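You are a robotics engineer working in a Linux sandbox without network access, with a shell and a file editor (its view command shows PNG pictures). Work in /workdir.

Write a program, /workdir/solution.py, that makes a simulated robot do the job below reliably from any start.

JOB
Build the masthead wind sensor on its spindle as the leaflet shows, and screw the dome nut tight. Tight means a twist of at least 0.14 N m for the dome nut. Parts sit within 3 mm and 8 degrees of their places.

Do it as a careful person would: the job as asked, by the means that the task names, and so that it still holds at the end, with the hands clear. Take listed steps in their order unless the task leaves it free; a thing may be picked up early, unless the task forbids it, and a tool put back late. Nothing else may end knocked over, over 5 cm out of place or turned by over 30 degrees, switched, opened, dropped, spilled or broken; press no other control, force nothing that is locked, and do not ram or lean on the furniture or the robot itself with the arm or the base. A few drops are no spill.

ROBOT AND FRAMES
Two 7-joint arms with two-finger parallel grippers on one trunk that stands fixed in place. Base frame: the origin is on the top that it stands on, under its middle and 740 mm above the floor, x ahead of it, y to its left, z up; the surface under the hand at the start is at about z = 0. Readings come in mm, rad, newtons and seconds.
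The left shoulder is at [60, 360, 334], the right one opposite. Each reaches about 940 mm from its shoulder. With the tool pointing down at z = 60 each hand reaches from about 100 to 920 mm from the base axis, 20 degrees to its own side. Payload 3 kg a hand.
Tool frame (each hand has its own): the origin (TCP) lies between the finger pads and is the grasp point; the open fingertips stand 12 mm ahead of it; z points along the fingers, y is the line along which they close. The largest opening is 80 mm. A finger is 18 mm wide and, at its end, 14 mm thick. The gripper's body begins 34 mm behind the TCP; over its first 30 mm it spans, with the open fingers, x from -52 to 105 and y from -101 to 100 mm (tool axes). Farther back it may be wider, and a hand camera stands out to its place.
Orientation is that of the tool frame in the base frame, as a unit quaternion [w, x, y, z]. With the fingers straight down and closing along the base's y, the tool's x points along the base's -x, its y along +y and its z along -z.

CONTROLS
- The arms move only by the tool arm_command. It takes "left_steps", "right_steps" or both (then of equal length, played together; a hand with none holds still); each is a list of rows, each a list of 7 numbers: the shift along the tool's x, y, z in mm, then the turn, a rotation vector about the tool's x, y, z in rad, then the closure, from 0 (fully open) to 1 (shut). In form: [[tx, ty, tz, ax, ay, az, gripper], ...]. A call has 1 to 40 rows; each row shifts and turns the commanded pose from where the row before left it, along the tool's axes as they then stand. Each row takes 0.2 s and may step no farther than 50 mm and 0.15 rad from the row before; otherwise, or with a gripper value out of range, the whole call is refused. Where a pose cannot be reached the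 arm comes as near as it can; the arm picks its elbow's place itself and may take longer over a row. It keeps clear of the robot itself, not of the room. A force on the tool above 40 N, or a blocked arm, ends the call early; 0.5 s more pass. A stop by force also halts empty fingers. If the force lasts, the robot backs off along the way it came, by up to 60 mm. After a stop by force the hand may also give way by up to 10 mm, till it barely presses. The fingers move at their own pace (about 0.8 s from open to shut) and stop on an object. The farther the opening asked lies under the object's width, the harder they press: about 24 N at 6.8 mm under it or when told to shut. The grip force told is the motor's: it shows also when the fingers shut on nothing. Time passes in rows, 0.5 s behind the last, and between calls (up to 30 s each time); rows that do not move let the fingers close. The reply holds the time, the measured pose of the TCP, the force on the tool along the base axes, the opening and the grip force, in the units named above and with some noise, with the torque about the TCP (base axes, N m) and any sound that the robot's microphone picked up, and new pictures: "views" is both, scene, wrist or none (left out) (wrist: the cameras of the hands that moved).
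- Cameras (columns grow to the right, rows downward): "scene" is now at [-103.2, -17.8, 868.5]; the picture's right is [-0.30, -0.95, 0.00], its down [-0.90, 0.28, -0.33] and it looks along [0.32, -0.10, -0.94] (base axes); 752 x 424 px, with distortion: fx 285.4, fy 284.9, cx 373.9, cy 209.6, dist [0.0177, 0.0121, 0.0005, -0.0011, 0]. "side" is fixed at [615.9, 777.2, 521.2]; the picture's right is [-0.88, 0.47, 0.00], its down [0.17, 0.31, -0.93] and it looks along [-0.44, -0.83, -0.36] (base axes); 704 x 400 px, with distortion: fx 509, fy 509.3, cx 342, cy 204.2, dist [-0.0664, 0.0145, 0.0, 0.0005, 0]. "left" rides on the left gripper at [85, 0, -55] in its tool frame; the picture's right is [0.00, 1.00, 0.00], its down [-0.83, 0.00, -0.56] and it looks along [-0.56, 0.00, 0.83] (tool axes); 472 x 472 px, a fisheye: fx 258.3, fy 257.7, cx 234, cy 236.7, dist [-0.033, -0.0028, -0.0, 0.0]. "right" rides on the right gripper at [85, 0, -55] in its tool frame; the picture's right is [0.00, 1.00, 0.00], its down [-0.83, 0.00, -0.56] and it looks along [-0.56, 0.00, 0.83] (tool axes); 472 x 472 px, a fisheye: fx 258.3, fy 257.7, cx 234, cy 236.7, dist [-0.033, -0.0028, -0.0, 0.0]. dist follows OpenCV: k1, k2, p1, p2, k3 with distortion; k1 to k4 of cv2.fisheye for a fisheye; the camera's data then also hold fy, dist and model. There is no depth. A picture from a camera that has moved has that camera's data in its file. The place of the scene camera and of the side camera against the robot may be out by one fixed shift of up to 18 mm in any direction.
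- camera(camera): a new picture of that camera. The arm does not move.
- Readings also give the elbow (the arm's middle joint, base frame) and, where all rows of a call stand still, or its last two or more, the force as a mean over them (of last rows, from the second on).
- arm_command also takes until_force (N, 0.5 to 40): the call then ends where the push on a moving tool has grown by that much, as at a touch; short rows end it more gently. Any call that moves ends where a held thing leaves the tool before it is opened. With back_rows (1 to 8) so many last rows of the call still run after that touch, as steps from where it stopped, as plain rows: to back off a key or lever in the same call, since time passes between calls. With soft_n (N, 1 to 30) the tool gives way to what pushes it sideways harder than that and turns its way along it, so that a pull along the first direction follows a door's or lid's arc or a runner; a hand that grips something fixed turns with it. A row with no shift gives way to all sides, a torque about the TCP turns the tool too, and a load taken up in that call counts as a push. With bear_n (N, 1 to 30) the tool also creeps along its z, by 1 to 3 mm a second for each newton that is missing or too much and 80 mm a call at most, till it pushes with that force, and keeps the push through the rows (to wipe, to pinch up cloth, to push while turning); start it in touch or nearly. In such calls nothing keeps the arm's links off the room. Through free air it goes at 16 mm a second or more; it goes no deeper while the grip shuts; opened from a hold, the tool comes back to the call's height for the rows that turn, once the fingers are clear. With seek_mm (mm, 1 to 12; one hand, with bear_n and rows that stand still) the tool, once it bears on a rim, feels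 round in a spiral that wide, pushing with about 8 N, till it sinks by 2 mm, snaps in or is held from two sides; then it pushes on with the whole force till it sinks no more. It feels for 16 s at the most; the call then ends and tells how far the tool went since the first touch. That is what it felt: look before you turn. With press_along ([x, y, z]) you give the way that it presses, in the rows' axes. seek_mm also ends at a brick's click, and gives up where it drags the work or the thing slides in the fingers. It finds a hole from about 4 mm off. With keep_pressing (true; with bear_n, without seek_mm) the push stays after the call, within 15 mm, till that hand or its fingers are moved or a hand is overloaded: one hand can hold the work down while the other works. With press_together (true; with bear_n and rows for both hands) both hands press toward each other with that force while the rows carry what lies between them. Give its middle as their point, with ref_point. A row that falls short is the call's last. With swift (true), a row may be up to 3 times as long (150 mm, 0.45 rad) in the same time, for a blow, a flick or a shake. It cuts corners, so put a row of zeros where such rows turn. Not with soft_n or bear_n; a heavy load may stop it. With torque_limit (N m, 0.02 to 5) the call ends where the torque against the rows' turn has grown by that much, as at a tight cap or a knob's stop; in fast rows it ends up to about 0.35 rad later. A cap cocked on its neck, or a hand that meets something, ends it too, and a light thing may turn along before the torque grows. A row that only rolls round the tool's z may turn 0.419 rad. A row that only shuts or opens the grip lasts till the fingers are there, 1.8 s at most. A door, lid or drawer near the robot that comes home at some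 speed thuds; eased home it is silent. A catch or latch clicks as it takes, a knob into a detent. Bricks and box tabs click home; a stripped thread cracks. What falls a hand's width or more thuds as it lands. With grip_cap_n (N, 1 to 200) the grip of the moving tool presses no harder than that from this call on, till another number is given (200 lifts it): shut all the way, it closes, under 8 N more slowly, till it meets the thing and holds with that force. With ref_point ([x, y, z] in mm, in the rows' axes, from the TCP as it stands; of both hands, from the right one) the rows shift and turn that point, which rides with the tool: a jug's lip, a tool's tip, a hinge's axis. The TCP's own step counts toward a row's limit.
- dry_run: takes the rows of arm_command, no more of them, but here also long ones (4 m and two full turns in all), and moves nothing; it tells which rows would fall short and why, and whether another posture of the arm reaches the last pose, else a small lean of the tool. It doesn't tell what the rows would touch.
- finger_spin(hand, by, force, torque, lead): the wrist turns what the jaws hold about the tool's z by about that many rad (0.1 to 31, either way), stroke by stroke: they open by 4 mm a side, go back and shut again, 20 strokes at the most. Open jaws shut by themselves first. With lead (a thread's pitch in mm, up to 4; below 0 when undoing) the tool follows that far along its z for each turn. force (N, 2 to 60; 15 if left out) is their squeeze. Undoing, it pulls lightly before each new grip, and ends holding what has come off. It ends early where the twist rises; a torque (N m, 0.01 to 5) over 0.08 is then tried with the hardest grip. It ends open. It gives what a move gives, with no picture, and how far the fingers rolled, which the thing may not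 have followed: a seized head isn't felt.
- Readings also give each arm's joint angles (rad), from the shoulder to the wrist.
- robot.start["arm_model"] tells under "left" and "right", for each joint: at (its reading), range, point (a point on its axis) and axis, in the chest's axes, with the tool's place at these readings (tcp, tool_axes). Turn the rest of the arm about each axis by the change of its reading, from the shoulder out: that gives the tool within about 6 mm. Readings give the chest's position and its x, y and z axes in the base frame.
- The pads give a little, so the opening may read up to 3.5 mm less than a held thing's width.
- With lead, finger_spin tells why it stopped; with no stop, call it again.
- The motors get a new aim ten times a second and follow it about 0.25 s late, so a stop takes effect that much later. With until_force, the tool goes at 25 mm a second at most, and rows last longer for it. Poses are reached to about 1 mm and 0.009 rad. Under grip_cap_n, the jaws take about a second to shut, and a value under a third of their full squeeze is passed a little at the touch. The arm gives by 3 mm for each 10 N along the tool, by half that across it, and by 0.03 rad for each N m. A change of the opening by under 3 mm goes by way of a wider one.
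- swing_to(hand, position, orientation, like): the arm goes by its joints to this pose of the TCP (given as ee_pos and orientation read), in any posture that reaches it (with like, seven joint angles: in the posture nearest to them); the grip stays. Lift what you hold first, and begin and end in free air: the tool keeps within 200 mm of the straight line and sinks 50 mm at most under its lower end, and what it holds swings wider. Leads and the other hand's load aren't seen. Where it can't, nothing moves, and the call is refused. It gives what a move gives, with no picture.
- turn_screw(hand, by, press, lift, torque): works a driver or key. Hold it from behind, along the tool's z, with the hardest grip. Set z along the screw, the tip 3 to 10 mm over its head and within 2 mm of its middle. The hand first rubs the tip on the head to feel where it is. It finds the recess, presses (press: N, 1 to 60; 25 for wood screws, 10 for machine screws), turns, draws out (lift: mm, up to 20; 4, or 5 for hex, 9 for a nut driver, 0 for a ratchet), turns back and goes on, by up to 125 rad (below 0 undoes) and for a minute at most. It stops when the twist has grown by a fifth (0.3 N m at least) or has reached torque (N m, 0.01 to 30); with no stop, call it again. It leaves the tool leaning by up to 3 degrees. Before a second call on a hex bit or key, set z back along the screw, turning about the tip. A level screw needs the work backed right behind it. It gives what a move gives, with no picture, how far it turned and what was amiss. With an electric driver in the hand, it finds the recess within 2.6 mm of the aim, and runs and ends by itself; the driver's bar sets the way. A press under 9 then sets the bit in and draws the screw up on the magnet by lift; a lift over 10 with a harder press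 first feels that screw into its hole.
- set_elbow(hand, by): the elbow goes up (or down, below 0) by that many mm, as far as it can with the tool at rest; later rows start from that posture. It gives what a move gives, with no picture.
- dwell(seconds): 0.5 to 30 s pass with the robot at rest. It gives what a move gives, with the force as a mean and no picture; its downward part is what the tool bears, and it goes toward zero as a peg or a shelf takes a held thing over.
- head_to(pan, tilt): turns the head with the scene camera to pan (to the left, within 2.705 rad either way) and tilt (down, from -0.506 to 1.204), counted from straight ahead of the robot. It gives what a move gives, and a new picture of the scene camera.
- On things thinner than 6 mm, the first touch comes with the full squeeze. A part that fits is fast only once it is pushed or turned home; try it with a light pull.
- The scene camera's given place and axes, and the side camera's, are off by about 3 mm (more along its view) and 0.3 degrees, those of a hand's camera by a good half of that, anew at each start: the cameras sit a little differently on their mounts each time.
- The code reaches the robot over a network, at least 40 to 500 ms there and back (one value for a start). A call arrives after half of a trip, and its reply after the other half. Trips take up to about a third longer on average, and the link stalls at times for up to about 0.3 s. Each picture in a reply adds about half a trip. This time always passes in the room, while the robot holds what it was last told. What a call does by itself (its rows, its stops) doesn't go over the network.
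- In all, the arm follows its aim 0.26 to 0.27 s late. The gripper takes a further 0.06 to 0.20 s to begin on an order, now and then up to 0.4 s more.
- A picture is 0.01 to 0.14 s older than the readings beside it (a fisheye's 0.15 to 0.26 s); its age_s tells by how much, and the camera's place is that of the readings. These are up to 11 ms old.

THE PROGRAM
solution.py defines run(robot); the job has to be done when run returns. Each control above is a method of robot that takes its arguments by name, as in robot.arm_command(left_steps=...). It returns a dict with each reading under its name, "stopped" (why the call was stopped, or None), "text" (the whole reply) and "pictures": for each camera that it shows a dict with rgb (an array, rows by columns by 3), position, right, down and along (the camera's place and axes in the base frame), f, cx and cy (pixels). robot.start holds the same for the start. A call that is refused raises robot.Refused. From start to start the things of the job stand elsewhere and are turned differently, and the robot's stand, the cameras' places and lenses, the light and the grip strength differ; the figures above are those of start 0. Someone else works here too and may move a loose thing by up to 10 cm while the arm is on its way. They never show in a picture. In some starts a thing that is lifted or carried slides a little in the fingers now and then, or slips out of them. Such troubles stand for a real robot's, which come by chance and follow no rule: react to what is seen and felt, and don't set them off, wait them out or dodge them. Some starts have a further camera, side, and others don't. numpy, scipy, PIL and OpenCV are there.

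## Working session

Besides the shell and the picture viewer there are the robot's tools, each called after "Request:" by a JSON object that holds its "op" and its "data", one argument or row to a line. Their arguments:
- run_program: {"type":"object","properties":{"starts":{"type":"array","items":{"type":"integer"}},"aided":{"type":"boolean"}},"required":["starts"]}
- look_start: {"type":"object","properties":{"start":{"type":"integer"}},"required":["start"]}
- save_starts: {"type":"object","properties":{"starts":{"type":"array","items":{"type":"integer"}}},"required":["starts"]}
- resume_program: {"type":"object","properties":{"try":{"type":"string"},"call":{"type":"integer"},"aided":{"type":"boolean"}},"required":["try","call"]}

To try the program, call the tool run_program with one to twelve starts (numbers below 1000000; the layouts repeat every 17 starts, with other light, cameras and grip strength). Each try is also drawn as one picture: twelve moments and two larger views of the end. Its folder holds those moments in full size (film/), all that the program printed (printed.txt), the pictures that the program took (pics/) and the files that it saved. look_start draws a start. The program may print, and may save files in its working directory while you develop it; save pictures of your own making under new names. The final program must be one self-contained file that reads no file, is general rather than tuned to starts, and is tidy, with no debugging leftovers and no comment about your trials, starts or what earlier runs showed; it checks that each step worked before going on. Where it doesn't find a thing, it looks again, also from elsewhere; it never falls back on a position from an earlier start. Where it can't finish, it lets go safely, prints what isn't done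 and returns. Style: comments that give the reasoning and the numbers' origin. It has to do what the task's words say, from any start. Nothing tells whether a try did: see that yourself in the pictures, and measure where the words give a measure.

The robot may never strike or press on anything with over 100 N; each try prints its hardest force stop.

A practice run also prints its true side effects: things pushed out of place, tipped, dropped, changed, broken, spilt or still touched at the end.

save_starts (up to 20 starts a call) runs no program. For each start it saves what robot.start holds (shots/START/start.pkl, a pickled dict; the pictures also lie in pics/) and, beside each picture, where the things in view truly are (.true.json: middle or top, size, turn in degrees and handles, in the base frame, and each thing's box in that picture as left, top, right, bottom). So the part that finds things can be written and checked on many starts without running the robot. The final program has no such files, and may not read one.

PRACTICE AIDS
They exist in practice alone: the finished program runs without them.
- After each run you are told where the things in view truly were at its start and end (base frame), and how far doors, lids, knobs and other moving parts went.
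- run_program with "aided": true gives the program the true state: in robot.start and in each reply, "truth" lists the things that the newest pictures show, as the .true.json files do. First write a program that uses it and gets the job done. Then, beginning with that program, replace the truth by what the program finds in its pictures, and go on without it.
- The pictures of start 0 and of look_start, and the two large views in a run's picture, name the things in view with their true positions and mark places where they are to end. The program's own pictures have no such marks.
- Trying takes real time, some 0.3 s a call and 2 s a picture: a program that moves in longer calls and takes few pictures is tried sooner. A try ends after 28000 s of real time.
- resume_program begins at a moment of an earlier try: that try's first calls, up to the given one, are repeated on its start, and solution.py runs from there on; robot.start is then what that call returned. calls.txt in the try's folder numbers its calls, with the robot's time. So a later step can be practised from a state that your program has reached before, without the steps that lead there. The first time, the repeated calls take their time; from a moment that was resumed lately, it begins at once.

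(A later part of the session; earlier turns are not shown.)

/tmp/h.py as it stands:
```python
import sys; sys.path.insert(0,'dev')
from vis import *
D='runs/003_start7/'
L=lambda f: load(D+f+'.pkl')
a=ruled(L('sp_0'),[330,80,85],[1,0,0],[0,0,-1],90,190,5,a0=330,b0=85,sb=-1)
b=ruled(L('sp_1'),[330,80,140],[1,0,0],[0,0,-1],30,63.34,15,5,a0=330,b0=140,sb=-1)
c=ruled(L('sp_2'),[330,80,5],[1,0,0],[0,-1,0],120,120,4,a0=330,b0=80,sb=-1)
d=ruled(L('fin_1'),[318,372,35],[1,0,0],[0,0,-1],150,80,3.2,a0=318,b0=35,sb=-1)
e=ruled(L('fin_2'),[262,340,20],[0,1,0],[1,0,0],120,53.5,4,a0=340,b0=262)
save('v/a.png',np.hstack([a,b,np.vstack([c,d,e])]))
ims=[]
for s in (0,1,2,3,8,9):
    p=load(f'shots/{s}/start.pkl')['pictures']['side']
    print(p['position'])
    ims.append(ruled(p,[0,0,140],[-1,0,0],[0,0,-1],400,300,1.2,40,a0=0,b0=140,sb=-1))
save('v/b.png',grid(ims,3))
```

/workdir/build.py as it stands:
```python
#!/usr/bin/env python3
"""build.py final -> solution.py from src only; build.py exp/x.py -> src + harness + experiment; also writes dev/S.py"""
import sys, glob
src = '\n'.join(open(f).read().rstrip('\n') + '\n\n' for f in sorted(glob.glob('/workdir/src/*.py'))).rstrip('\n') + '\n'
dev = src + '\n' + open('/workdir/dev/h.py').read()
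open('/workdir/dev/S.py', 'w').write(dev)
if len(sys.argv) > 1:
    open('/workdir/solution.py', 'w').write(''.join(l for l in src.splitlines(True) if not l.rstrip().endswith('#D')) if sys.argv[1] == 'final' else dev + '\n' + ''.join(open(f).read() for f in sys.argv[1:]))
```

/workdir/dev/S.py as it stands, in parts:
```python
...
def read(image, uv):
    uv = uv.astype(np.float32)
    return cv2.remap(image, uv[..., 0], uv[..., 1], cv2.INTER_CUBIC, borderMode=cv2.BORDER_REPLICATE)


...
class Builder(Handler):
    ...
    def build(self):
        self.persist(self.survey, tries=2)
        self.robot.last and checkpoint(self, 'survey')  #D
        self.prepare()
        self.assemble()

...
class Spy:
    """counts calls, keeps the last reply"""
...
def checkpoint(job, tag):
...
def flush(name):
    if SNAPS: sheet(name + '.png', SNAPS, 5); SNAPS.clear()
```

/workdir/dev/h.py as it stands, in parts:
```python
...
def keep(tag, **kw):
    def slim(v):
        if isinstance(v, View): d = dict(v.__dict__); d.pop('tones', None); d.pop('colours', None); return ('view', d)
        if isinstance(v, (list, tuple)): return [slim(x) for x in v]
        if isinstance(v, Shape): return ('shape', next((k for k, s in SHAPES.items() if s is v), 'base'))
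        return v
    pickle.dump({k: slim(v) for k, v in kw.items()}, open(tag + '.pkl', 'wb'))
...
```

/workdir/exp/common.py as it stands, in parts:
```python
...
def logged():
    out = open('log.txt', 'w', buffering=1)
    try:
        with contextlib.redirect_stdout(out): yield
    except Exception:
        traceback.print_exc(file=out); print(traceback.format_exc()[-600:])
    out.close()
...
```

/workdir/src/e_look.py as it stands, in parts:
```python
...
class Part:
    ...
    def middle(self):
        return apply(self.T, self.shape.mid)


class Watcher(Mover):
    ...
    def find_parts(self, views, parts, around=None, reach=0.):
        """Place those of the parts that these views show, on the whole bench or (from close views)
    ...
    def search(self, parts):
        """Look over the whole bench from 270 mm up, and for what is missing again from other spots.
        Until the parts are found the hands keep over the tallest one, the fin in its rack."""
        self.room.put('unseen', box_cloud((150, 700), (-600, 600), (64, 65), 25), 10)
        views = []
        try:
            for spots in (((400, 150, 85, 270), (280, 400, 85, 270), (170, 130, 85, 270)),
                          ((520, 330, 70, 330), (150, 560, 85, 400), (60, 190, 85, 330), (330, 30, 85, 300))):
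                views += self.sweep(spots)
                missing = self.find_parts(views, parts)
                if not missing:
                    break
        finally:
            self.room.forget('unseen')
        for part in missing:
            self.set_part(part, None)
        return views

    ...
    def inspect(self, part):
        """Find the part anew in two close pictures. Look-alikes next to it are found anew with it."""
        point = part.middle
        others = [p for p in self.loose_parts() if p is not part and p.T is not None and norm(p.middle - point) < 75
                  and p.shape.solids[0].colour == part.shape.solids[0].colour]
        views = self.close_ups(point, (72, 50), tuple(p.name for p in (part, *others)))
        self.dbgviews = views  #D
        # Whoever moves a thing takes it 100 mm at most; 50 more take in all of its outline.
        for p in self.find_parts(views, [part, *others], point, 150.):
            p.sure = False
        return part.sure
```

```bash
cd /workdir && cat dev/h.py exp/common.py dev/t3.py dev/t4.py dev/fake.py dev/sv.py
```

```text
# dev harness, appended after the src pieces
import pickle, time, sys, os, copy
from PIL import Image
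np.set_printoptions(precision=2, suppress=True, linewidth=170)
class Spy:
    """counts calls, keeps the last reply"""
    def __init__(s, robot, n=0): s.r, s.n, s.start, s.Refused, s.last, s.truth = robot, n, robot.start, robot.Refused, robot.start, robot.start.get('truth')
    def __getattr__(s, k):
        f = getattr(s.r, k)
        def g(**kw):
            s.n += 1
            r = f(**kw)
            if 'clock' in r: s.last = r
            if r.get('truth'): s.truth = r['truth']
            if r.get('stopped'): print('   [%d] %s stopped: %s' % (s.n, k, r['stopped']))
            if 'sound' in r and r['sound']: print('   [%d] sound: %s' % (s.n, r['sound']))
            return r
        return g
def checkpoint(job, tag):
    r = job.robot; job.robot = None
    shapes = {n: p.shape for n, p in job.parts.items()}
    d = {k: v for k, v in job.__dict__.items() if k not in ('parts', 'room', 'arms', 'left', 'right', 'robot', 'dbgviews', 'fixtures')}
    d['_fix'] = [T for _, T in job.fixtures]
    d['_parts'] = [{k: v for k, v in p.__dict__.items() if k != 'shape'} for p in job.parts.values()]
    d['_things'] = job.room.things
    d['_arms'] = [{k: v for k, v in a.__dict__.items() if k != 'other'} for a in job.arms]
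    d['_n'] = r.n
    pickle.dump(d, open(f'ck_{tag}.pkl', 'wb')); job.robot = r
    print(f'== checkpoint {tag} at call {r.n} clock {r.last.get("clock")}', flush=True)
def restore(cls, robot, path):
    d = pickle.load(open(path, 'rb')); job = cls.__new__(cls)
    job.room = Room(); job.room.things = d.pop('_things'); job.parts = {}
    for pd in d.pop('_parts'):
        p = Part(pd['name']); p.__dict__.update(pd); job.parts[p.name] = p
    job.fixtures = list(zip([LEAFLET] + RACKS[::-1], d.pop('_fix', [])))
    arms = []
    for ad in d.pop('_arms'):
        a = Arm.__new__(Arm); a.claim = None; a.__dict__.update(ad); arms.append(a)
    job.arms = job.left, job.right = arms; arms[0].other, arms[1].other = arms[1], arms[0]
    job.robot = Spy(robot, d.pop('_n')) if robot is not None else None; job.__dict__.update(d)
    return job
def truth_pose(t):
    c = shift(*t['centre']) @ turn(EZ, t['yaw']); n = t['name']
    if n == 'cup arm': return c @ turn(EY, -14) @ turn(EX, 88) @ shift(-28.7, 5.5, -4)
    if n == 'nose weight': return c @ turn(EY, 16.5) @ shift(-24, 0, 1.2) if t['tilt'] < 45 else c @ turn(EX, 90) @ shift(-24, 0, 1.2)
    if n == 'tail fin': return c @ turn(EY, 2.3) @ shift(-58.3, 0, -9.5)
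    return shift(*t['centre'][:2], t['foot_top_z'][0]) @ turn(EZ, t['yaw'])
def truth_survey(job, truth):
    T = {t['name']: t for t in truth}; f = np.array(T['tail fin']['centre'], float)
    B = np.array([f[0] + 2, f[1] - 292, 0]); job.set_base(shift(*B))
    job.room.put('racks', B + np.vstack([box_cloud((-73, -48), (207, 310), (0, 24), 5), box_cloud((-33, -8), (-352, -188), (0, 24), 5)]), 2)
    L = T['leaflet']; TL = shift(*L['centre'][:2], 0) @ turn(EZ, L['yaw'] + 90)
    P = box_cloud((0, 10), (-210, 210), (0, 265), 14); P[:, 0] += -97 + P[:, 2] * 0.47
    job.room.put('leaflet', apply(TL, np.vstack([P, box_cloud((-60, 97), (-180, 180), (0, 10), 30)])), 10)
    k = 0
    for t in truth:
        if t['name'] == 'leaflet': continue
        n = t['name']
        if n == 'cup arm': k += 1; n += f' {k}'
        job.parts[n] = Part(n); job.parts[n].sure = True; job.set_part(job.parts[n], truth_pose(t))
def overlay(view, items, centre=None, fov=130, n=480, g=0.65):
    """virtual pinhole crop around centre with model edges"""
    if centre is None: centre = apply(items[0][1], items[0][0].mid)
    eye = view.T[:3, 3]; a = unit(centre - eye); up = EZ if abs(a[2]) < 0.97 else -view.T[:3, 1]
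    r = unit(np.cross(a, up)); d = np.cross(a, r); s = n / fov; D = norm(centre - eye)
    t = (np.arange(n) + .5) / s - fov / 2
    m = view.project(centre + t[None, :, None] * r + t[:, None, None] * d)
    im = (255 * (read(view.rgb, m) / 255.) ** g).astype(np.uint8).copy()
    for (shape, T), col in zip(items, [(255, 0, 255), (0, 255, 255), (255, 255, 0), (0, 255, 0)] * 4):
        i = shape.edges_seen(apply(inv(T), eye)); P = apply(T, shape.points[i]); P = P[view.shows(P)] - eye
        P = P * (D / (P @ a))[:, None]
        for x, y in zip((P @ r + fov / 2) * s, (P @ d + fov / 2) * s):
            if 0 <= x < n and 0 <= y < n: im[int(y), int(x)] = col; im[int(y), min(int(x) + 1, n - 1)] = col
    return im
def sheet(f, ims, n=3):
    ims = list(ims)
    while len(ims) % n and len(ims) > n: ims.append(np.zeros_like(ims[0]))
    Image.fromarray(np.vstack([np.hstack(ims[i:i + n]) for i in range(0, len(ims), n)])).save(f)
def keep(tag, **kw):
    def slim(v):
        if isinstance(v, View): d = dict(v.__dict__); d.pop('tones', None); d.pop('colours', None); return ('view', d)
        if isinstance(v, (list, tuple)): return [slim(x) for x in v]
        if isinstance(v, Shape): return ('shape', next((k for k, s in SHAPES.items() if s is v), 'base'))
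        return v
    pickle.dump({k: slim(v) for k, v in kw.items()}, open(tag + '.pkl', 'wb'))
def unkeep(f):
    def fat(v):
        if isinstance(v, tuple) and v[0] == 'view':
            d = v[1]
            w = View(dict(rgb=d['rgb'], f=d['focal'][0], fy=d['focal'][1], cx=d['centre'][0], cy=d['centre'][1], dist=d['dist']), d['mount'], d.get('seat', np.zeros(6)), d['grippers'], d.get('links', ()))
            w.T = d['T']; return w
        if isinstance(v, tuple) and v[0] == 'shape': return SHAPES.get(v[1], BASE)
        if isinstance(v, list): return [fat(x) for x in v]
        return v
    return {k: fat(v) for k, v in pickle.load(open(f, 'rb')).items()}
def show(job, arm, tag=''):
    r = job.robot.last
    print(f'[{job.robot.n}]', tag, arm.name, 't', r['clock'], arm.T[:3, 3].round(1), 'F', arm.force, 'Tq', r[arm.name + '_torque'], 'open', arm.opening, r[arm.name + '_grip_force'], r['stopped'] or '', flush=True)
def diff(A, B):
    return f'd={(A[:3, 3] - B[:3, 3]).round(2)} r={deg(rotvec(A[:3, :3] @ B[:3, :3].T)).round(1)}'
def truth_of(job, name):
    return [{k: t[k] for k in ('centre', 'yaw', 'tilt')} for t in job.robot.truth or [] if t['name'] == name]

def err(p, truth):
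    G = min((truth_pose(t) for t in truth if t['name'] == p.kind), key=lambda G: norm(apply(G, p.shape.mid) - p.middle))
    r = angle(G[:3, 2], p.T[:3, 2]) if p.kind in ROUND else deg(norm(rotvec(G[:3, :3].T @ p.T[:3, :3])))
    return norm(apply(G, p.shape.mid) - p.middle), r
SNAPS = []
def snap(job, tag, views, items):
    if job.robot is None: return
    SNAPS.extend(overlay(v, items, None, 130, 320) for v in views)
    if os.environ.get('KEEP', '1') == '1': keep(f'v{job.robot.n:04d}_{tag}', vs=views, items=[[s, T] for s, T in items], parts={p.name: p.T for p in job.parts.values()}, base=job.base)
def flush(name):
    if SNAPS: sheet(name + '.png', SNAPS, 5); SNAPS.clear()
import contextlib, traceback, json
def resume(robot, path):
    return restore(Builder, robot, '/workdir/runs/' + path)
@contextlib.contextmanager
def logged():
    out = open('log.txt', 'w', buffering=1)
    try:
        with contextlib.redirect_stdout(out): yield
    except Exception:
        traceback.print_exc(file=out); print(traceback.format_exc()[-600:])
    out.close()
def peek(job, arm, point, az, el, d=(130, 160, 200), skip=('spindle',)):
    job.vantage(arm, point, lambda a, e, dd, r: (abs(wrap(a - az)) + 2 * abs(e - el) + dd / 3) / 20, d, skip)
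    return job.pictures(arm)[0]
"""offline: plan the whole sequence for each layout"""
import sys; sys.path.insert(0, '/workdir/dev')
from t4 import *
def desc(s):
    G = s.T @ s.grasp.T; return f'{s.arm.name[0]}{s.cost:.1f}(lean {angle(G[:3, 2], -EZ):.0f} x{s.grasp.T[0, 3]:.0f})'
def text(plan): return 'NO PLAN' if plan is None else f'{desc(plan.pick)} {desc(plan.setting)}' + (f' meet {plan.meeting[0].T[:3, 3].round()} {plan.meeting[0].cost:.1f}' if plan.meeting else '')
def aside(job, part, tag):
    plan = job.plan_aside(part); print(f'  {tag} {part.name} at {part.middle[:2].round()} aside:', text(plan), plan.setting.T[:2, 3].round() if plan else '')
    if plan: job.set_part(part, plan.setting.T)
    else:
        plan = job.plan_shove(part); print('    shove', plan and (desc(plan[0]), plan[1][:2, 3]))
        if plan: job.set_part(part, shift(*plan[1][:3, 3] * 0.8) @ part.T)
    return plan
for n in map(int, sys.argv[1:]):
    job = setup(n); t0 = time.process_time()
    if n == 4: job.set_part(job.parts['nose weight'], unkeep('/workdir/runs/021_start38/insp_noseweight.pkl')['T'])
    job.choose_heading(); print('layout', n, job.base[:2, 3], job.headings['vane hub'])
    for name in KIT:
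        if job.hemmed_in(job.parts[name]): aside(job, job.parts[name], 'hemmed')
    for name in KIT:
        part = job.parts[name]; plan = job.plan_mount(part)
        for _ in range(3):
            if plan is None and aside(job, part, 'no plan'): plan = job.plan_mount(part)
        if plan is None or plan.pick.cost > 3 or plan.setting.cost > 2.5 or (plan.meeting and part.kind != 'cup arm'):
            print(f'  {name:14s} at {part.middle[:2].round()} {text(plan)}', flush=True)
        job.record(part, plan.setting.T if plan else job.places_for(part)[0][0])
    print('  cpu', round(time.process_time() - t0))
import sys; sys.path.insert(0, '/workdir/dev')
from fake import *
class R:
    def __init__(s, st): s.start = st
def setup(n):
    st = load_start(n); job = Builder(R(st)); truth_survey(job, st['truth'])
    for a in job.arms: a.q = REST.copy(); a.T = a.aim = a.fk(REST)[0]
    return job
def why(job, part, grasps=None, place=None, rise=HOVER, top=8):
    place = part.T if place is None else place
    rows = []
    for g in grasps or grasps_of(part.kind):
        T = place @ g.T
        if T[2, 2] > -0.5: continue
        gaps = {}
        for name in job.room.things:
            if name == part.name: continue
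            others = tuple(k for k in job.room.things if k != name)
            gaps[name] = min(job.room.hand_gap(up(h) @ T, g.width + 10, others, 8.)[0] for h in (0, rise / 2, rise))
        w = min(gaps, key=gaps.get); rows.append((gaps[w], w, T, g))
    rows.sort(key=lambda r: -r[0])
    print(part.name, len(rows), collections.Counter((r[1] if r[0] <= -2 else 'free') for r in rows))
    for gp, w, T, g in rows[:top]:
        s = f'  gap {gp:.1f} {w} z={T[:3,2].round(2)} x={T[:3,0].round(2)} final={g.final}'
        if gp > -2:
            for arm in job.arms:
                G = up(rise) @ T; seeds = np.vstack([arm.q, SEEDS])
                q, miss = arm.ik(np.repeat(G[None], len(seeds), 0), seeds, 28, 0.4); ok = miss < 2e-3
                if not ok.any(): s += f'\n      {arm.name}: no ik'; continue
                q = q[ok]; sl = arm.slack(q); ag = job.arm_gap(arm, q, True); k = np.argmax(np.minimum(sl * 25, ag))
                s += f'\n      {arm.name}: q={q[k]} slack {sl[k]:.2f} armgap {ag[k]:.0f} stroke {job.stroke(arm, q[k], T) is not None} follow {arm.follow(q[k], [T]) is not None} ' + ' '.join(f'{a}={b}' for a, b in terms(job, arm, q[k]).items() if a == 'pair' or b < 12)
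        print(s)
def terms(job, arm, q):
    C, r, n = arm.balls(q), arm.radius, arm.link_balls
    O = arm.other.balls(REST)[0]; D = norm(C[0][:, None] - O, axis=-1) - r[:, None] - arm.other.radius
    return dict(room_up=job.room.ball_gap(C[:, 2:8], r[2:8] + 6, (arm.name + ' foot',))[0].round(), room_low=job.room.ball_gap(C[:, 8:n], r[8:n] + 3)[0].round(),
                own=((norm(C[:, 12:, None] - C[:, None, :4], axis=-1) - r[12:, None] - r[:4]).min() - 10).round(), other=(D.min() - 15).round(), pair=tuple(map(int, np.unravel_index(D.argmin(), D.shape))))
if __name__ == '__main__':
    job = setup(int(sys.argv[1]))
    for n in sys.argv[2:]: why(job, job.parts[n])
"""kinematic stand-in for the robot, for planning tests"""
import sys; sys.path.insert(0, '/workdir/dev')
from S import *
import json
def load_start(n):
    st = pickle.load(open(f'/workdir/shots/{n}/start.pkl', 'rb'))
    things = {}
    for cam in ('scene', 'side', 'left', 'right'):
        f = f'/workdir/shots/{n}/pics/000_{cam}.true.json'
        if os.path.exists(f):
            for t in json.load(open(f))['things']: things[(t['name'], tuple(t['centre']))] = t
    st['truth'] = list(things.values())
    return st
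if __name__ == '__main__':
    for n in range(17):
        st = load_start(n); print(n, len(st['truth']), st['left_ee_pos'], st['right_ee_pos'], st['chest position'], [(t['name'], t['centre'], t['tilt'], t['foot_top_z']) for t in st['truth'] if (t['name'], t['tilt']) not in (('cup arm', 88), ('nose weight', 16), ('nose weight', 17), ('tail fin', 2)) and (t['tilt'] or t['foot_top_z'][0])])
import sys; sys.path.insert(0, '/workdir/dev')
from fake import *
import glob
def survey_data(n):
    d = unkeep(glob.glob(f'/workdir/runs/01[89]_start{n + 17}/survey.pkl')[0]); return d['vs'], load_start(n)['truth']
```

```bash
cd /workdir && cat > exp/x13.py <<'EOF'
def run(robot):
    with logged():
        job = Builder(Spy(robot))
        try:
            job.build()
        finally:
            flush('last'); checkpoint(job, 'end')
    print('calls', job.robot.n, 'clock', job.robot.last['clock'], 'mounted', [p.name for p in job.parts.values() if p.mounted])
EOF
python3 build.py exp/common.py exp/x13.py
```

```text
(no output)
```

Request:
{"op": "run_program", "data": {
  "starts": [37,40,42],
  "aided": true
}}

```text
start 37: the program crashed; ended at 309 s after 141 calls; force stops 0; side effects: none; picture: runs/024_start37/film.png
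truly, at the start (base frame, mm): vane hub middle [312.0, 202.0, 15.0], turned 174.0 degrees; spacer collar middle [321.0, 304.0, 8.0], turned 101.0 degrees; cup hub middle [272.0, -36.0, 15.0], turned -82.0 degrees; tail fin middle [318.0, 372.0, 34.0], turned 0.0 degrees; nose weight middle [393.0, 230.0, 7.0], turned 167.0 degrees; cup arm middle [208.0, 122.0, 7.0], turned 59.0 degrees; cup arm middle [72.0, -133.0, 7.0], turned -114.0 degrees; cup arm middle [445.0, 12.0, 7.0], turned 161.0 degrees; dome nut middle [351.0, -52.0, 11.0], turned -75.0 degrees; leaflet middle [673.0, 56.0, 133.0], turned -93.0 degrees
truly, at the end (base frame, mm): vane hub middle [312.0, 202.0, 15.0], turned 174.0 degrees; spacer collar middle [321.0, 304.0, 8.0], turned 101.0 degrees; cup hub middle [272.0, -36.0, 15.0], turned -82.0 degrees; tail fin middle [318.0, 372.0, 34.0], turned 0.0 degrees; nose weight middle [393.0, 230.0, 7.0], turned 167.0 degrees; cup arm middle [439.0, -180.0, 7.0], turned -61.0 degrees; cup arm middle [72.0, -133.0, 7.0], turned -114.0 degrees; cup arm middle [445.0, 12.0, 7.0], turned 161.0 degrees; dome nut middle [351.0, -52.0, 11.0], turned -75.0 degrees; leaflet middle [673.0, 56.0, 133.0], turned -93.0 degrees
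e.PicklingError: Can't pickle <class '<run_path>.Part'>: import of module '<run_path>' failed

During handling of the above exception, another exception occurred:

Traceback (most recent call last):
  File "solution.py", line 1924, in logged
    with contextlib.redirect_stdout(out): yield
                                          ^^^^^
  File "solution.py", line 1937, in run
    flush('last'); checkpoint(job, 'end')
                   ~~~~~~~~~~^^^^^^^^^^^^
  File "solution.py", line 1828, in checkpoint
    d['_n'] = r.n
              ^^^
AttributeError: 'NoneType' object has no attribute 'n'

Traceback (most recent call last):
  File "solution.py", line 1938, in run
    print('calls', job.robot.n, 'clock', job.robot.last['clock'], 'mounted', [p.name for p in job.parts.values() if p.mounted])
                   ^^^^^^^^^^^
AttributeError: 'NoneType' object has no attribute 'n'

start 40: the program crashed; ended at 621 s after 259 calls; force stops 0; side effects: none; picture: runs/024_start40/film.png
truly, at the start (base frame, mm): vane hub middle [364.0, -113.0, 15.0], turned -174.0 degrees; spacer collar middle [199.0, 121.0, 8.0], turned -1.0 degrees; cup hub middle [411.0, 134.0, 15.0], turned 83.0 degrees; tail fin middle [318.0, 372.0, 34.0], turned 0.0 degrees; nose weight middle [365.0, -46.0, 7.0], turned 11.0 degrees; cup arm middle [494.0, -260.0, 7.0], turned 151.0 degrees; cup arm middle [327.0, -8.0, 7.0], turned 15.0 degrees; cup arm middle [365.0, -303.0, 7.0], turned -50.0 degrees; dome nut middle [214.0, -144.0, 11.0], turned -40.0 degrees; leaflet middle [583.0, -3.0, 133.0], turned -94.0 degrees
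truly, at the end (base frame, mm): vane hub middle [364.0, -113.0, 15.0], turned -174.0 degrees; spacer collar middle [199.0, 121.0, 8.0], turned -1.0 degrees; cup hub middle [411.0, 134.0, 15.0], turned 83.0 degrees; tail fin middle [318.0, 372.0, 34.0], turned 0.0 degrees; nose weight middle [365.0, -46.0, 7.0], turned 11.0 degrees; cup arm middle [494.0, -260.0, 7.0], turned 151.0 degrees; cup arm middle [530.0, -329.0, 7.0], turned -61.0 degrees; cup arm middle [365.0, -303.0, 7.0], turned -50.0 degrees; dome nut middle [214.0, -144.0, 11.0], turned -40.0 degrees; leaflet middle [583.0, -3.0, 133.0], turned -94.0 degrees
e.PicklingError: Can't pickle <class '<run_path>.Part'>: import of module '<run_path>' failed

During handling of the above exception, another exception occurred:

Traceback (most recent call last):
  File "solution.py", line 1924, in logged
    with contextlib.redirect_stdout(out): yield
                                          ^^^^^
  File "solution.py", line 1937, in run
    flush('last'); checkpoint(job, 'end')
                   ~~~~~~~~~~^^^^^^^^^^^^
  File "solution.py", line 1828, in checkpoint
    d['_n'] = r.n
              ^^^
AttributeError: 'NoneType' object has no attribute 'n'

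Traceback (most recent call last):
  File "solution.py", line 1938, in run
    print('calls', job.robot.n, 'clock', job.robot.last['clock'], 'mounted', [p.name for p in job.parts.values() if p.mounted])
                   ^^^^^^^^^^^
AttributeError: 'NoneType' object has no attribute 'n'

start 42: the program crashed; ended at 255 s after 104 calls; force stops 0; side effects: none; picture: runs/024_start42/film.png
truly, at the start (base frame, mm): vane hub middle [372.0, 103.0, 15.0], turned 130.0 degrees; spacer collar middle [160.0, -64.0, 8.0], turned -12.0 degrees; cup hub middle [167.0, 82.0, 15.0], turned -155.0 degrees; tail fin middle [318.0, 222.0, 34.0], turned 0.0 degrees; nose weight middle [500.0, 134.0, 7.0], turned -43.0 degrees; cup arm middle [469.0, 69.0, 7.0], turned 153.0 degrees; cup arm middle [328.0, -187.0, 7.0], turned 159.0 degrees; cup arm middle [440.0, -184.0, 7.0], turned 123.0 degrees; dome nut middle [352.0, -456.0, 11.0], turned 92.0 degrees; leaflet middle [640.0, -129.0, 133.0], turned -91.0 degrees
truly, at the end (base frame, mm): vane hub middle [372.0, 103.0, 15.0], turned 130.0 degrees; spacer collar middle [160.0, -64.0, 8.0], turned -12.0 degrees; cup hub middle [167.0, 82.0, 15.0], turned -155.0 degrees; tail fin middle [318.0, 222.0, 34.0], turned 0.0 degrees; nose weight middle [500.0, 134.0, 7.0], turned -43.0 degrees; cup arm middle [469.0, 69.0, 7.0], turned 153.0 degrees; cup arm middle [500.0, 296.0, 7.0], turned 170.0 degrees; cup arm middle [440.0, -184.0, 7.0], turned 123.0 degrees; dome nut middle [352.0, -456.0, 11.0], turned 92.0 degrees
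e.PicklingError: Can't pickle <class '<run_path>.Part'>: import of module '<run_path>' failed

During handling of the above exception, another exception occurred:

Traceback (most recent call last):
  File "solution.py", line 1924, in logged
    with contextlib.redirect_stdout(out): yield
                                          ^^^^^
  File "solution.py", line 1937, in run
    flush('last'); checkpoint(job, 'end')
                   ~~~~~~~~~~^^^^^^^^^^^^
  File "solution.py", line 1828, in checkpoint
    d['_n'] = r.n
              ^^^
AttributeError: 'NoneType' object has no attribute 'n'

Traceback (most recent call last):
  File "solution.py", line 1938, in run
    print('calls', job.robot.n, 'clock', job.robot.last['clock'], 'mounted', [p.name for p in job.parts.values() if p.mounted])
                   ^^^^^^^^^^^
AttributeError: 'NoneType' object has no attribute 'n'
```

```bash
cd /workdir && for s in 37 40 42; do echo "=== $s"; ls runs/024_start$s | head -30 | tr '\n' ' '; echo; grep -v '^  File\|^    \S' runs/024_start$s/log.txt | head -70; done
```

```text
=== 37
calls.txt ck_prepared.pkl ck_survey.pkl film film.png last.png log.txt pics printed.txt solution.py v0119_hover.pkl v0125_held.pkl 
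cal left 4 0.77 [320.31  79.87] [ 0.24  2.23 -0.13] [-0.12  0.07 -0.08]
cal right 4 0.87 [320.11  80.02] [ 0.67  0.74 -3.94] [-0.18  0.11  0.06]
== checkpoint survey at call 65 clock 131.5
hover cup arm 3 right d=[-0.61  0.01  0.06] r=[-0.1  0.2 -1.2] 0.7
shut right cup arm 3 35.8 38.2
held cup arm 3 1 d=[ 3.11  1.08 -2.76] r=[-1.9  0.9 -0.9] 0.65
   [130] arm_command stopped: stopped in row 10 (right hand): the force on the tool changed by as much as was asked; the commanded pose now lies on the row's line, as far along as the tool got
Traceback (most recent call last):
_pickle.PicklingError: Can't pickle <class '<run_path>.Part'>: import of module '<run_path>' failed

During handling of the above exception, another exception occurred:

Traceback (most recent call last):
AttributeError: 'NoneType' object has no attribute 'n'
=== 40
calls.txt ck_prepared.pkl ck_survey.pkl film film.png last.png log.txt pics printed.txt solution.py v0080_hover.pkl v0086_held.pkl 
cal right 4 0.81 [319.92  80.11] [-0.91  0.96 -6.06] [0.   0.01 0.13]
cal left 4 0.87 [319.94  79.87] [ 0.31  1.99 -0.48] [-0.16  0.08 -0.08]
== checkpoint survey at call 66 clock 138.1
hover cup arm 2 right d=[-0.18 -0.09 -0.03] r=[-0.1  0.1  0.1] 0.73
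shut right cup arm 2 37.1 38.2
held cup arm 2 1 d=[ 0.37  0.47 -1.7 ] r=[-2.5  1.6  1. ] 0.74
   [90] arm_command stopped: stopped in row 10 (right hand): the force on the tool changed by as much as was asked; the commanded pose now lies on the row's line, as far along as the tool got
Setback: the cup arm 3 is not to be found.
Setback: the cup arm 3 is not to be found.
Traceback (most recent call last):
_pickle.PicklingError: Can't pickle <class '<run_path>.Part'>: import of module '<run_path>' failed

During handling of the above exception, another exception occurred:

Traceback (most recent call last):
AttributeError: 'NoneType' object has no attribute 'n'
=== 42
calls.txt ck_prepared.pkl ck_survey.pkl film film.png last.png log.txt pics printed.txt solution.py v0085_hover.pkl v0091_held.pkl 
cal right 4 0.87 [319.97 -69.85] [-1.8  0.2 -5.4] [0.09 0.18 0.03]
cal left 4 0.84 [320.21 -69.79] [ 0.25 -0.55 -3.39] [-0.01  0.34 -0.13]
== checkpoint survey at call 68 clock 147.8
hover cup arm 3 left d=[0.43 0.84 0.24] r=[ 1.3 -0.3  0.8] 0.7
shut left cup arm 3 37.4 38.2
held cup arm 3 1 d=[ 1.03  1.06 -0.84] r=[ 0.2  0.9 -1.6] 0.72
   [94] arm_command stopped: stopped in row 10 (left hand): the force on the tool changed by as much as was asked; the commanded pose now lies on the row's line, as far along as the tool got
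Traceback (most recent call last):
_pickle.PicklingError: Can't pickle <class '<run_path>.Part'>: import of module '<run_path>' failed

During handling of the above exception, another exception occurred:

Traceback (most recent call last):
AttributeError: 'NoneType' object has no attribute 'n'
```

```bash
cd /workdir && python3 - <<'EOF'
import re
s = open('dev/h.py').read()
s = s.replace("""    r = job.robot; job.robot = None
    shapes = {n: p.shape for n, p in job.parts.items()}
""", """    r = job.robot
    ref = lambda v: ('part', v.name) if isinstance(v, Part) else v
""")
s = s.replace("d['_parts'] = [{k: v for k, v in p.__dict__.items() if k != 'shape'}", "d['_parts'] = [{k: ref(v) for k, v in p.__dict__.items() if k != 'shape'}")
s = s.replace("d['_arms'] = [{k: v for k, v in a.__dict__.items() if k != 'other'}", "d['_arms'] = [{k: ref(v) for k, v in a.__dict__.items() if k != 'other'}")
s = s.replace("pickle.dump(d, open(f'ck_{tag}.pkl', 'wb')); job.robot = r", "pickle.dump(d, open(f'ck_{tag}.pkl', 'wb'))")
s = s.replace("""    job.arms = job.left, job.right = arms;""", """    for o in arms + list(job.parts.values()):
        for k, v in list(o.__dict__.items()):
            if isinstance(v, tuple) and len(v) == 2 and isinstance(v[0], str) and v[0] == 'part': setattr(o, k, job.parts[v[1]])
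    job.arms = job.left, job.right = arms;""")
open('dev/h.py', 'w').write(s)
s = open('src/e_look.py').read()
s = s.replace("        self.dbgviews = views  #D\n", "        dump(self, 'inspect', views)  #D\n")
s = s.replace("                missing = self.find_parts(views, parts)\n", "                dump(self, 'search', views)  #D\n                missing = self.find_parts(views, parts)\n                print('search', [(p.name, p.middle[:2].round(), p.dbg) if p.T is not None and hasattr(p, 'dbg') else p.name for p in parts], 'missing', [p.name for p in missing])  #D\n")
open('src/e_look.py', 'w').write(s)
open('dev/h.py', 'a').write('''
def dump(job, tag, views):
    if job.robot is not None and hasattr(job.robot, 'n'):
        keep(f'v{job.robot.n:04d}_{tag}', vs=views, parts={p.name: p.T for p in job.parts.values()}, base=job.base, fix=[T for _, T in job.fixtures], mounted=[p.name for p in job.parts.values() if p.mounted])
''')
EOF
cat > exp/x13.py <<'EOF'
def run(robot):
    with logged():
        job = Builder(Spy(robot))
        try:
            job.build()
        finally:
            flush('last'); checkpoint(job, 'end')
    print('calls', job.robot.n, 'clock', job.robot.last['clock'], 'mounted', [p.name for p in job.parts.values() if p.mounted])
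EOF
python3 build.py exp/common.py exp/x13.py; cat runs/024_start40/calls.txt | awk '{print $1,$2,$3,$4}' | sed -n '1,70p' | tr '\n' ';'; ls runs/024_start40/pics | head -40 | tr '\n' ' '; cat runs/024_start40/pics/$(ls runs/024_start40/pics | grep json | sed -n 6p)
```

```text
1 3.1 s swing_to;2 5.2 s swing_to;3 6.3 s dwell;4 6.4 s camera;5 9.2 s swing_to;6 10.3 s dwell;7 10.4 s camera;8 12.7 s swing_to;9 15.8 s swing_to;10 16.9 s dwell;11 17.0 s camera;12 19.0 s swing_to;13 20.2 s dwell;14 20.3 s camera;15 31.0 s swing_to;16 33.2 s swing_to;17 34.3 s dwell;18 34.5 s camera;19 37.6 s swing_to;20 38.7 s dwell;21 38.8 s camera;22 41.9 s swing_to;23 43.0 s dwell;24 43.1 s camera;25 45.2 s swing_to;26 47.3 s swing_to;27 50.4 s swing_to;28 51.5 s dwell;29 51.6 s camera;30 54.9 s swing_to;31 56.0 s dwell;32 56.1 s camera;33 59.1 s swing_to;34 60.3 s dwell;35 60.4 s camera;36 92.7 s swing_to;37 94.6 s swing_to;38 95.8 s dwell;39 95.9 s camera;40 98.7 s swing_to;41 99.8 s dwell;42 99.9 s camera;43 102.3 s swing_to;44 103.4 s dwell;45 103.5 s camera;46 106.5 s swing_to;47 108.6 s swing_to;48 109.7 s dwell;49 109.8 s camera;50 114.1 s swing_to;51 116.5 s swing_to;52 119.5 s swing_to;53 120.7 s dwell;54 120.8 s camera;55 123.1 s swing_to;56 124.2 s dwell;57 124.4 s camera;58 126.5 s swing_to;59 128.4 s swing_to;60 129.5 s dwell;61 129.6 s camera;62 132.9 s swing_to;63 135.0 s swing_to;64 136.9 s swing_to;65 138.1 s dwell;66 138.2 s camera;67 165.3 s swing_to;68 168.2 s swing_to;69 172.9 s swing_to;70 174.1 s swing_to;000_left.json 000_left.png 000_right.json 000_right.png 000_scene.json 000_scene.png 000_side.json 000_side.png 005_left.json 005_left.png 009_left.json 009_left.png 014_right.json 014_right.png 017_right.json 017_right.png 022_left.json 022_left.png 026_left.json 026_left.png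 030_left.json 030_left.png 036_right.json 036_right.png 040_right.json 040_right.png 043_right.json 043_right.png 048_right.json 048_right.png 052_right.json 052_right.png 055_right.json 055_right.png 060_right.json 060_right.png 067_left.json 067_left.png 070_left.json 070_left.png {"position": [194.3, 199.6, 408.1], "right": [0.0026, 1.0, 0.0033], "down": [0.9961, -0.003, 0.088], "along": [0.088, 0.003, -0.9961], "f": 258.3, "cx": 234.0, "cy": 236.7, "fy": 257.7, "dist": [-0.033, -0.0028, -0.0, 0.0], "model": "fisheye", "age_s": 0.201}
```

Request:
{"op": "run_program", "data": {
  "starts": [37,40,42],
  "aided": true
}}

```text
start 37: the program ran to its end; ended at 1385 s after 767 calls; force stops 0; side effects: none; picture: runs/025_start37/film.png
truly, at the start (base frame, mm): vane hub middle [312.0, 202.0, 15.0], turned 174.0 degrees; spacer collar middle [321.0, 304.0, 8.0], turned 101.0 degrees; cup hub middle [272.0, -36.0, 15.0], turned -82.0 degrees; tail fin middle [318.0, 372.0, 34.0], turned 0.0 degrees; nose weight middle [393.0, 230.0, 7.0], turned 167.0 degrees; cup arm middle [208.0, 122.0, 7.0], turned 59.0 degrees; cup arm middle [72.0, -133.0, 7.0], turned -114.0 degrees; cup arm middle [445.0, 12.0, 7.0], turned 161.0 degrees; dome nut middle [351.0, -52.0, 11.0], turned -75.0 degrees; leaflet middle [673.0, 56.0, 133.0], turned -93.0 degrees
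truly, at the end (base frame, mm): vane hub middle [320.0, 80.0, 77.0], turned 96.0 degrees; spacer collar middle [320.0, 80.0, 99.0], turned 66.0 degrees; cup hub middle [320.0, 80.0, 122.0], turned -54.0 degrees; tail fin middle [313.0, 152.0, 88.0], turned 96.0 degrees; nose weight middle [324.0, 43.0, 80.0], turned -84.0 degrees; cup arm middle [343.0, 117.0, 130.0], turned 66.0 degrees; cup arm middle [277.0, 82.0, 130.0], turned -174.0 degrees; cup arm middle [341.0, 42.0, 130.0], turned -54.0 degrees; dome nut middle [320.0, 80.0, 147.0], turned -70.0 degrees; leaflet middle [673.0, 56.0, 133.0], turned -93.0 degrees
calls 767 clock 1384.9 mounted ['vane hub', 'nose weight', 'tail fin', 'spacer collar', 'cup hub', 'cup arm 1', 'cup arm 2', 'cup arm 3', 'dome nut']

start 40: the program ran to its end; ended at 520 s after 271 calls; force stops 0; side effects: wind tail is still touched; picture: runs/025_start40/film.png
truly, at the start (base frame, mm): vane hub middle [364.0, -113.0, 15.0], turned -174.0 degrees; spacer collar middle [199.0, 121.0, 8.0], turned -1.0 degrees; cup hub middle [411.0, 134.0, 15.0], turned 83.0 degrees; tail fin middle [318.0, 372.0, 34.0], turned 0.0 degrees; nose weight middle [365.0, -46.0, 7.0], turned 11.0 degrees; cup arm middle [494.0, -260.0, 7.0], turned 151.0 degrees; cup arm middle [327.0, -8.0, 7.0], turned 15.0 degrees; cup arm middle [365.0, -303.0, 7.0], turned -50.0 degrees; dome nut middle [214.0, -144.0, 11.0], turned -40.0 degrees; leaflet middle [583.0, -3.0, 133.0], turned -94.0 degrees
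truly, at the end (base frame, mm): vane hub middle [320.0, 80.0, 77.0], turned -91.0 degrees; spacer collar middle [199.0, 121.0, 8.0], turned -1.0 degrees; cup hub middle [411.0, 134.0, 15.0], turned 83.0 degrees; tail fin middle [433.0, 428.0, 251.0], turned -61.0 degrees; nose weight middle [319.0, 42.0, 79.0], turned -91.0 degrees; cup arm middle [494.0, -260.0, 7.0], turned 151.0 degrees; cup arm middle [530.0, -330.0, 7.0], turned -60.0 degrees; cup arm middle [365.0, -303.0, 7.0], turned -50.0 degrees; dome nut middle [214.0, -144.0, 11.0], turned -40.0 degrees
Traceback (most recent call last):
  File "solution.py", line 1933, in logged
    with contextlib.redirect_stdout(out): yield
                                          ^^^^^
  File "solution.py", line 1944, in run
    job.build()
    ~~~~~~~~~^^
  File "solution.py", line 1788, in build
    self.assemble()
    ~~~~~~~~~~~~~^^
  File "solution.py", line 1801, in assemble
    self.persist(self.mount, part)
    ~~~~~~~~~~~~^^^^^^^^^^^^^^^^^^
  File "solution.py", line 1782, in persist
    raise Setback(why or 'too many steps')
<run_path>.Setback: no free way for the left arm

calls 271 clock 520.0 mounted ['vane hub', 'nose weight']

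start 42: the program ran to its end; ended at 1918 s after 1022 calls; force stops 1, the hardest at 40 N; side effects: none; picture: runs/025_start42/film.png
truly, at the start (base frame, mm): vane hub middle [372.0, 103.0, 15.0], turned 130.0 degrees; spacer collar middle [160.0, -64.0, 8.0], turned -12.0 degrees; cup hub middle [167.0, 82.0, 15.0], turned -155.0 degrees; tail fin middle [318.0, 222.0, 34.0], turned 0.0 degrees; nose weight middle [500.0, 134.0, 7.0], turned -43.0 degrees; cup arm middle [469.0, 69.0, 7.0], turned 153.0 degrees; cup arm middle [328.0, -187.0, 7.0], turned 159.0 degrees; cup arm middle [440.0, -184.0, 7.0], turned 123.0 degrees; dome nut middle [352.0, -456.0, 11.0], turned 92.0 degrees; leaflet middle [640.0, -129.0, 133.0], turned -91.0 degrees
truly, at the end (base frame, mm): vane hub middle [320.0, -70.0, 77.0], turned 91.0 degrees; spacer collar middle [320.0, -70.0, 99.0], turned -12.0 degrees; cup hub middle [320.0, -70.0, 122.0], turned -169.0 degrees; tail fin middle [318.0, 3.0, 88.0], turned 91.0 degrees; nose weight middle [321.0, -107.0, 80.0], turned -89.0 degrees; cup arm middle [339.0, -31.0, 130.0], turned 71.0 degrees; cup arm middle [344.0, -106.0, 130.0], turned -49.0 degrees; cup arm middle [277.0, -73.0, 130.0], turned -169.0 degrees; dome nut middle [320.0, -70.0, 147.0], turned 134.0 degrees; leaflet middle [640.0, -129.0, 133.0], turned -91.0 degrees
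calls 1022 clock 1917.9 mounted ['vane hub', 'nose weight', 'tail fin', 'spacer collar', 'cup hub', 'cup arm 1', 'cup arm 2', 'cup arm 3', 'dome nut']
```

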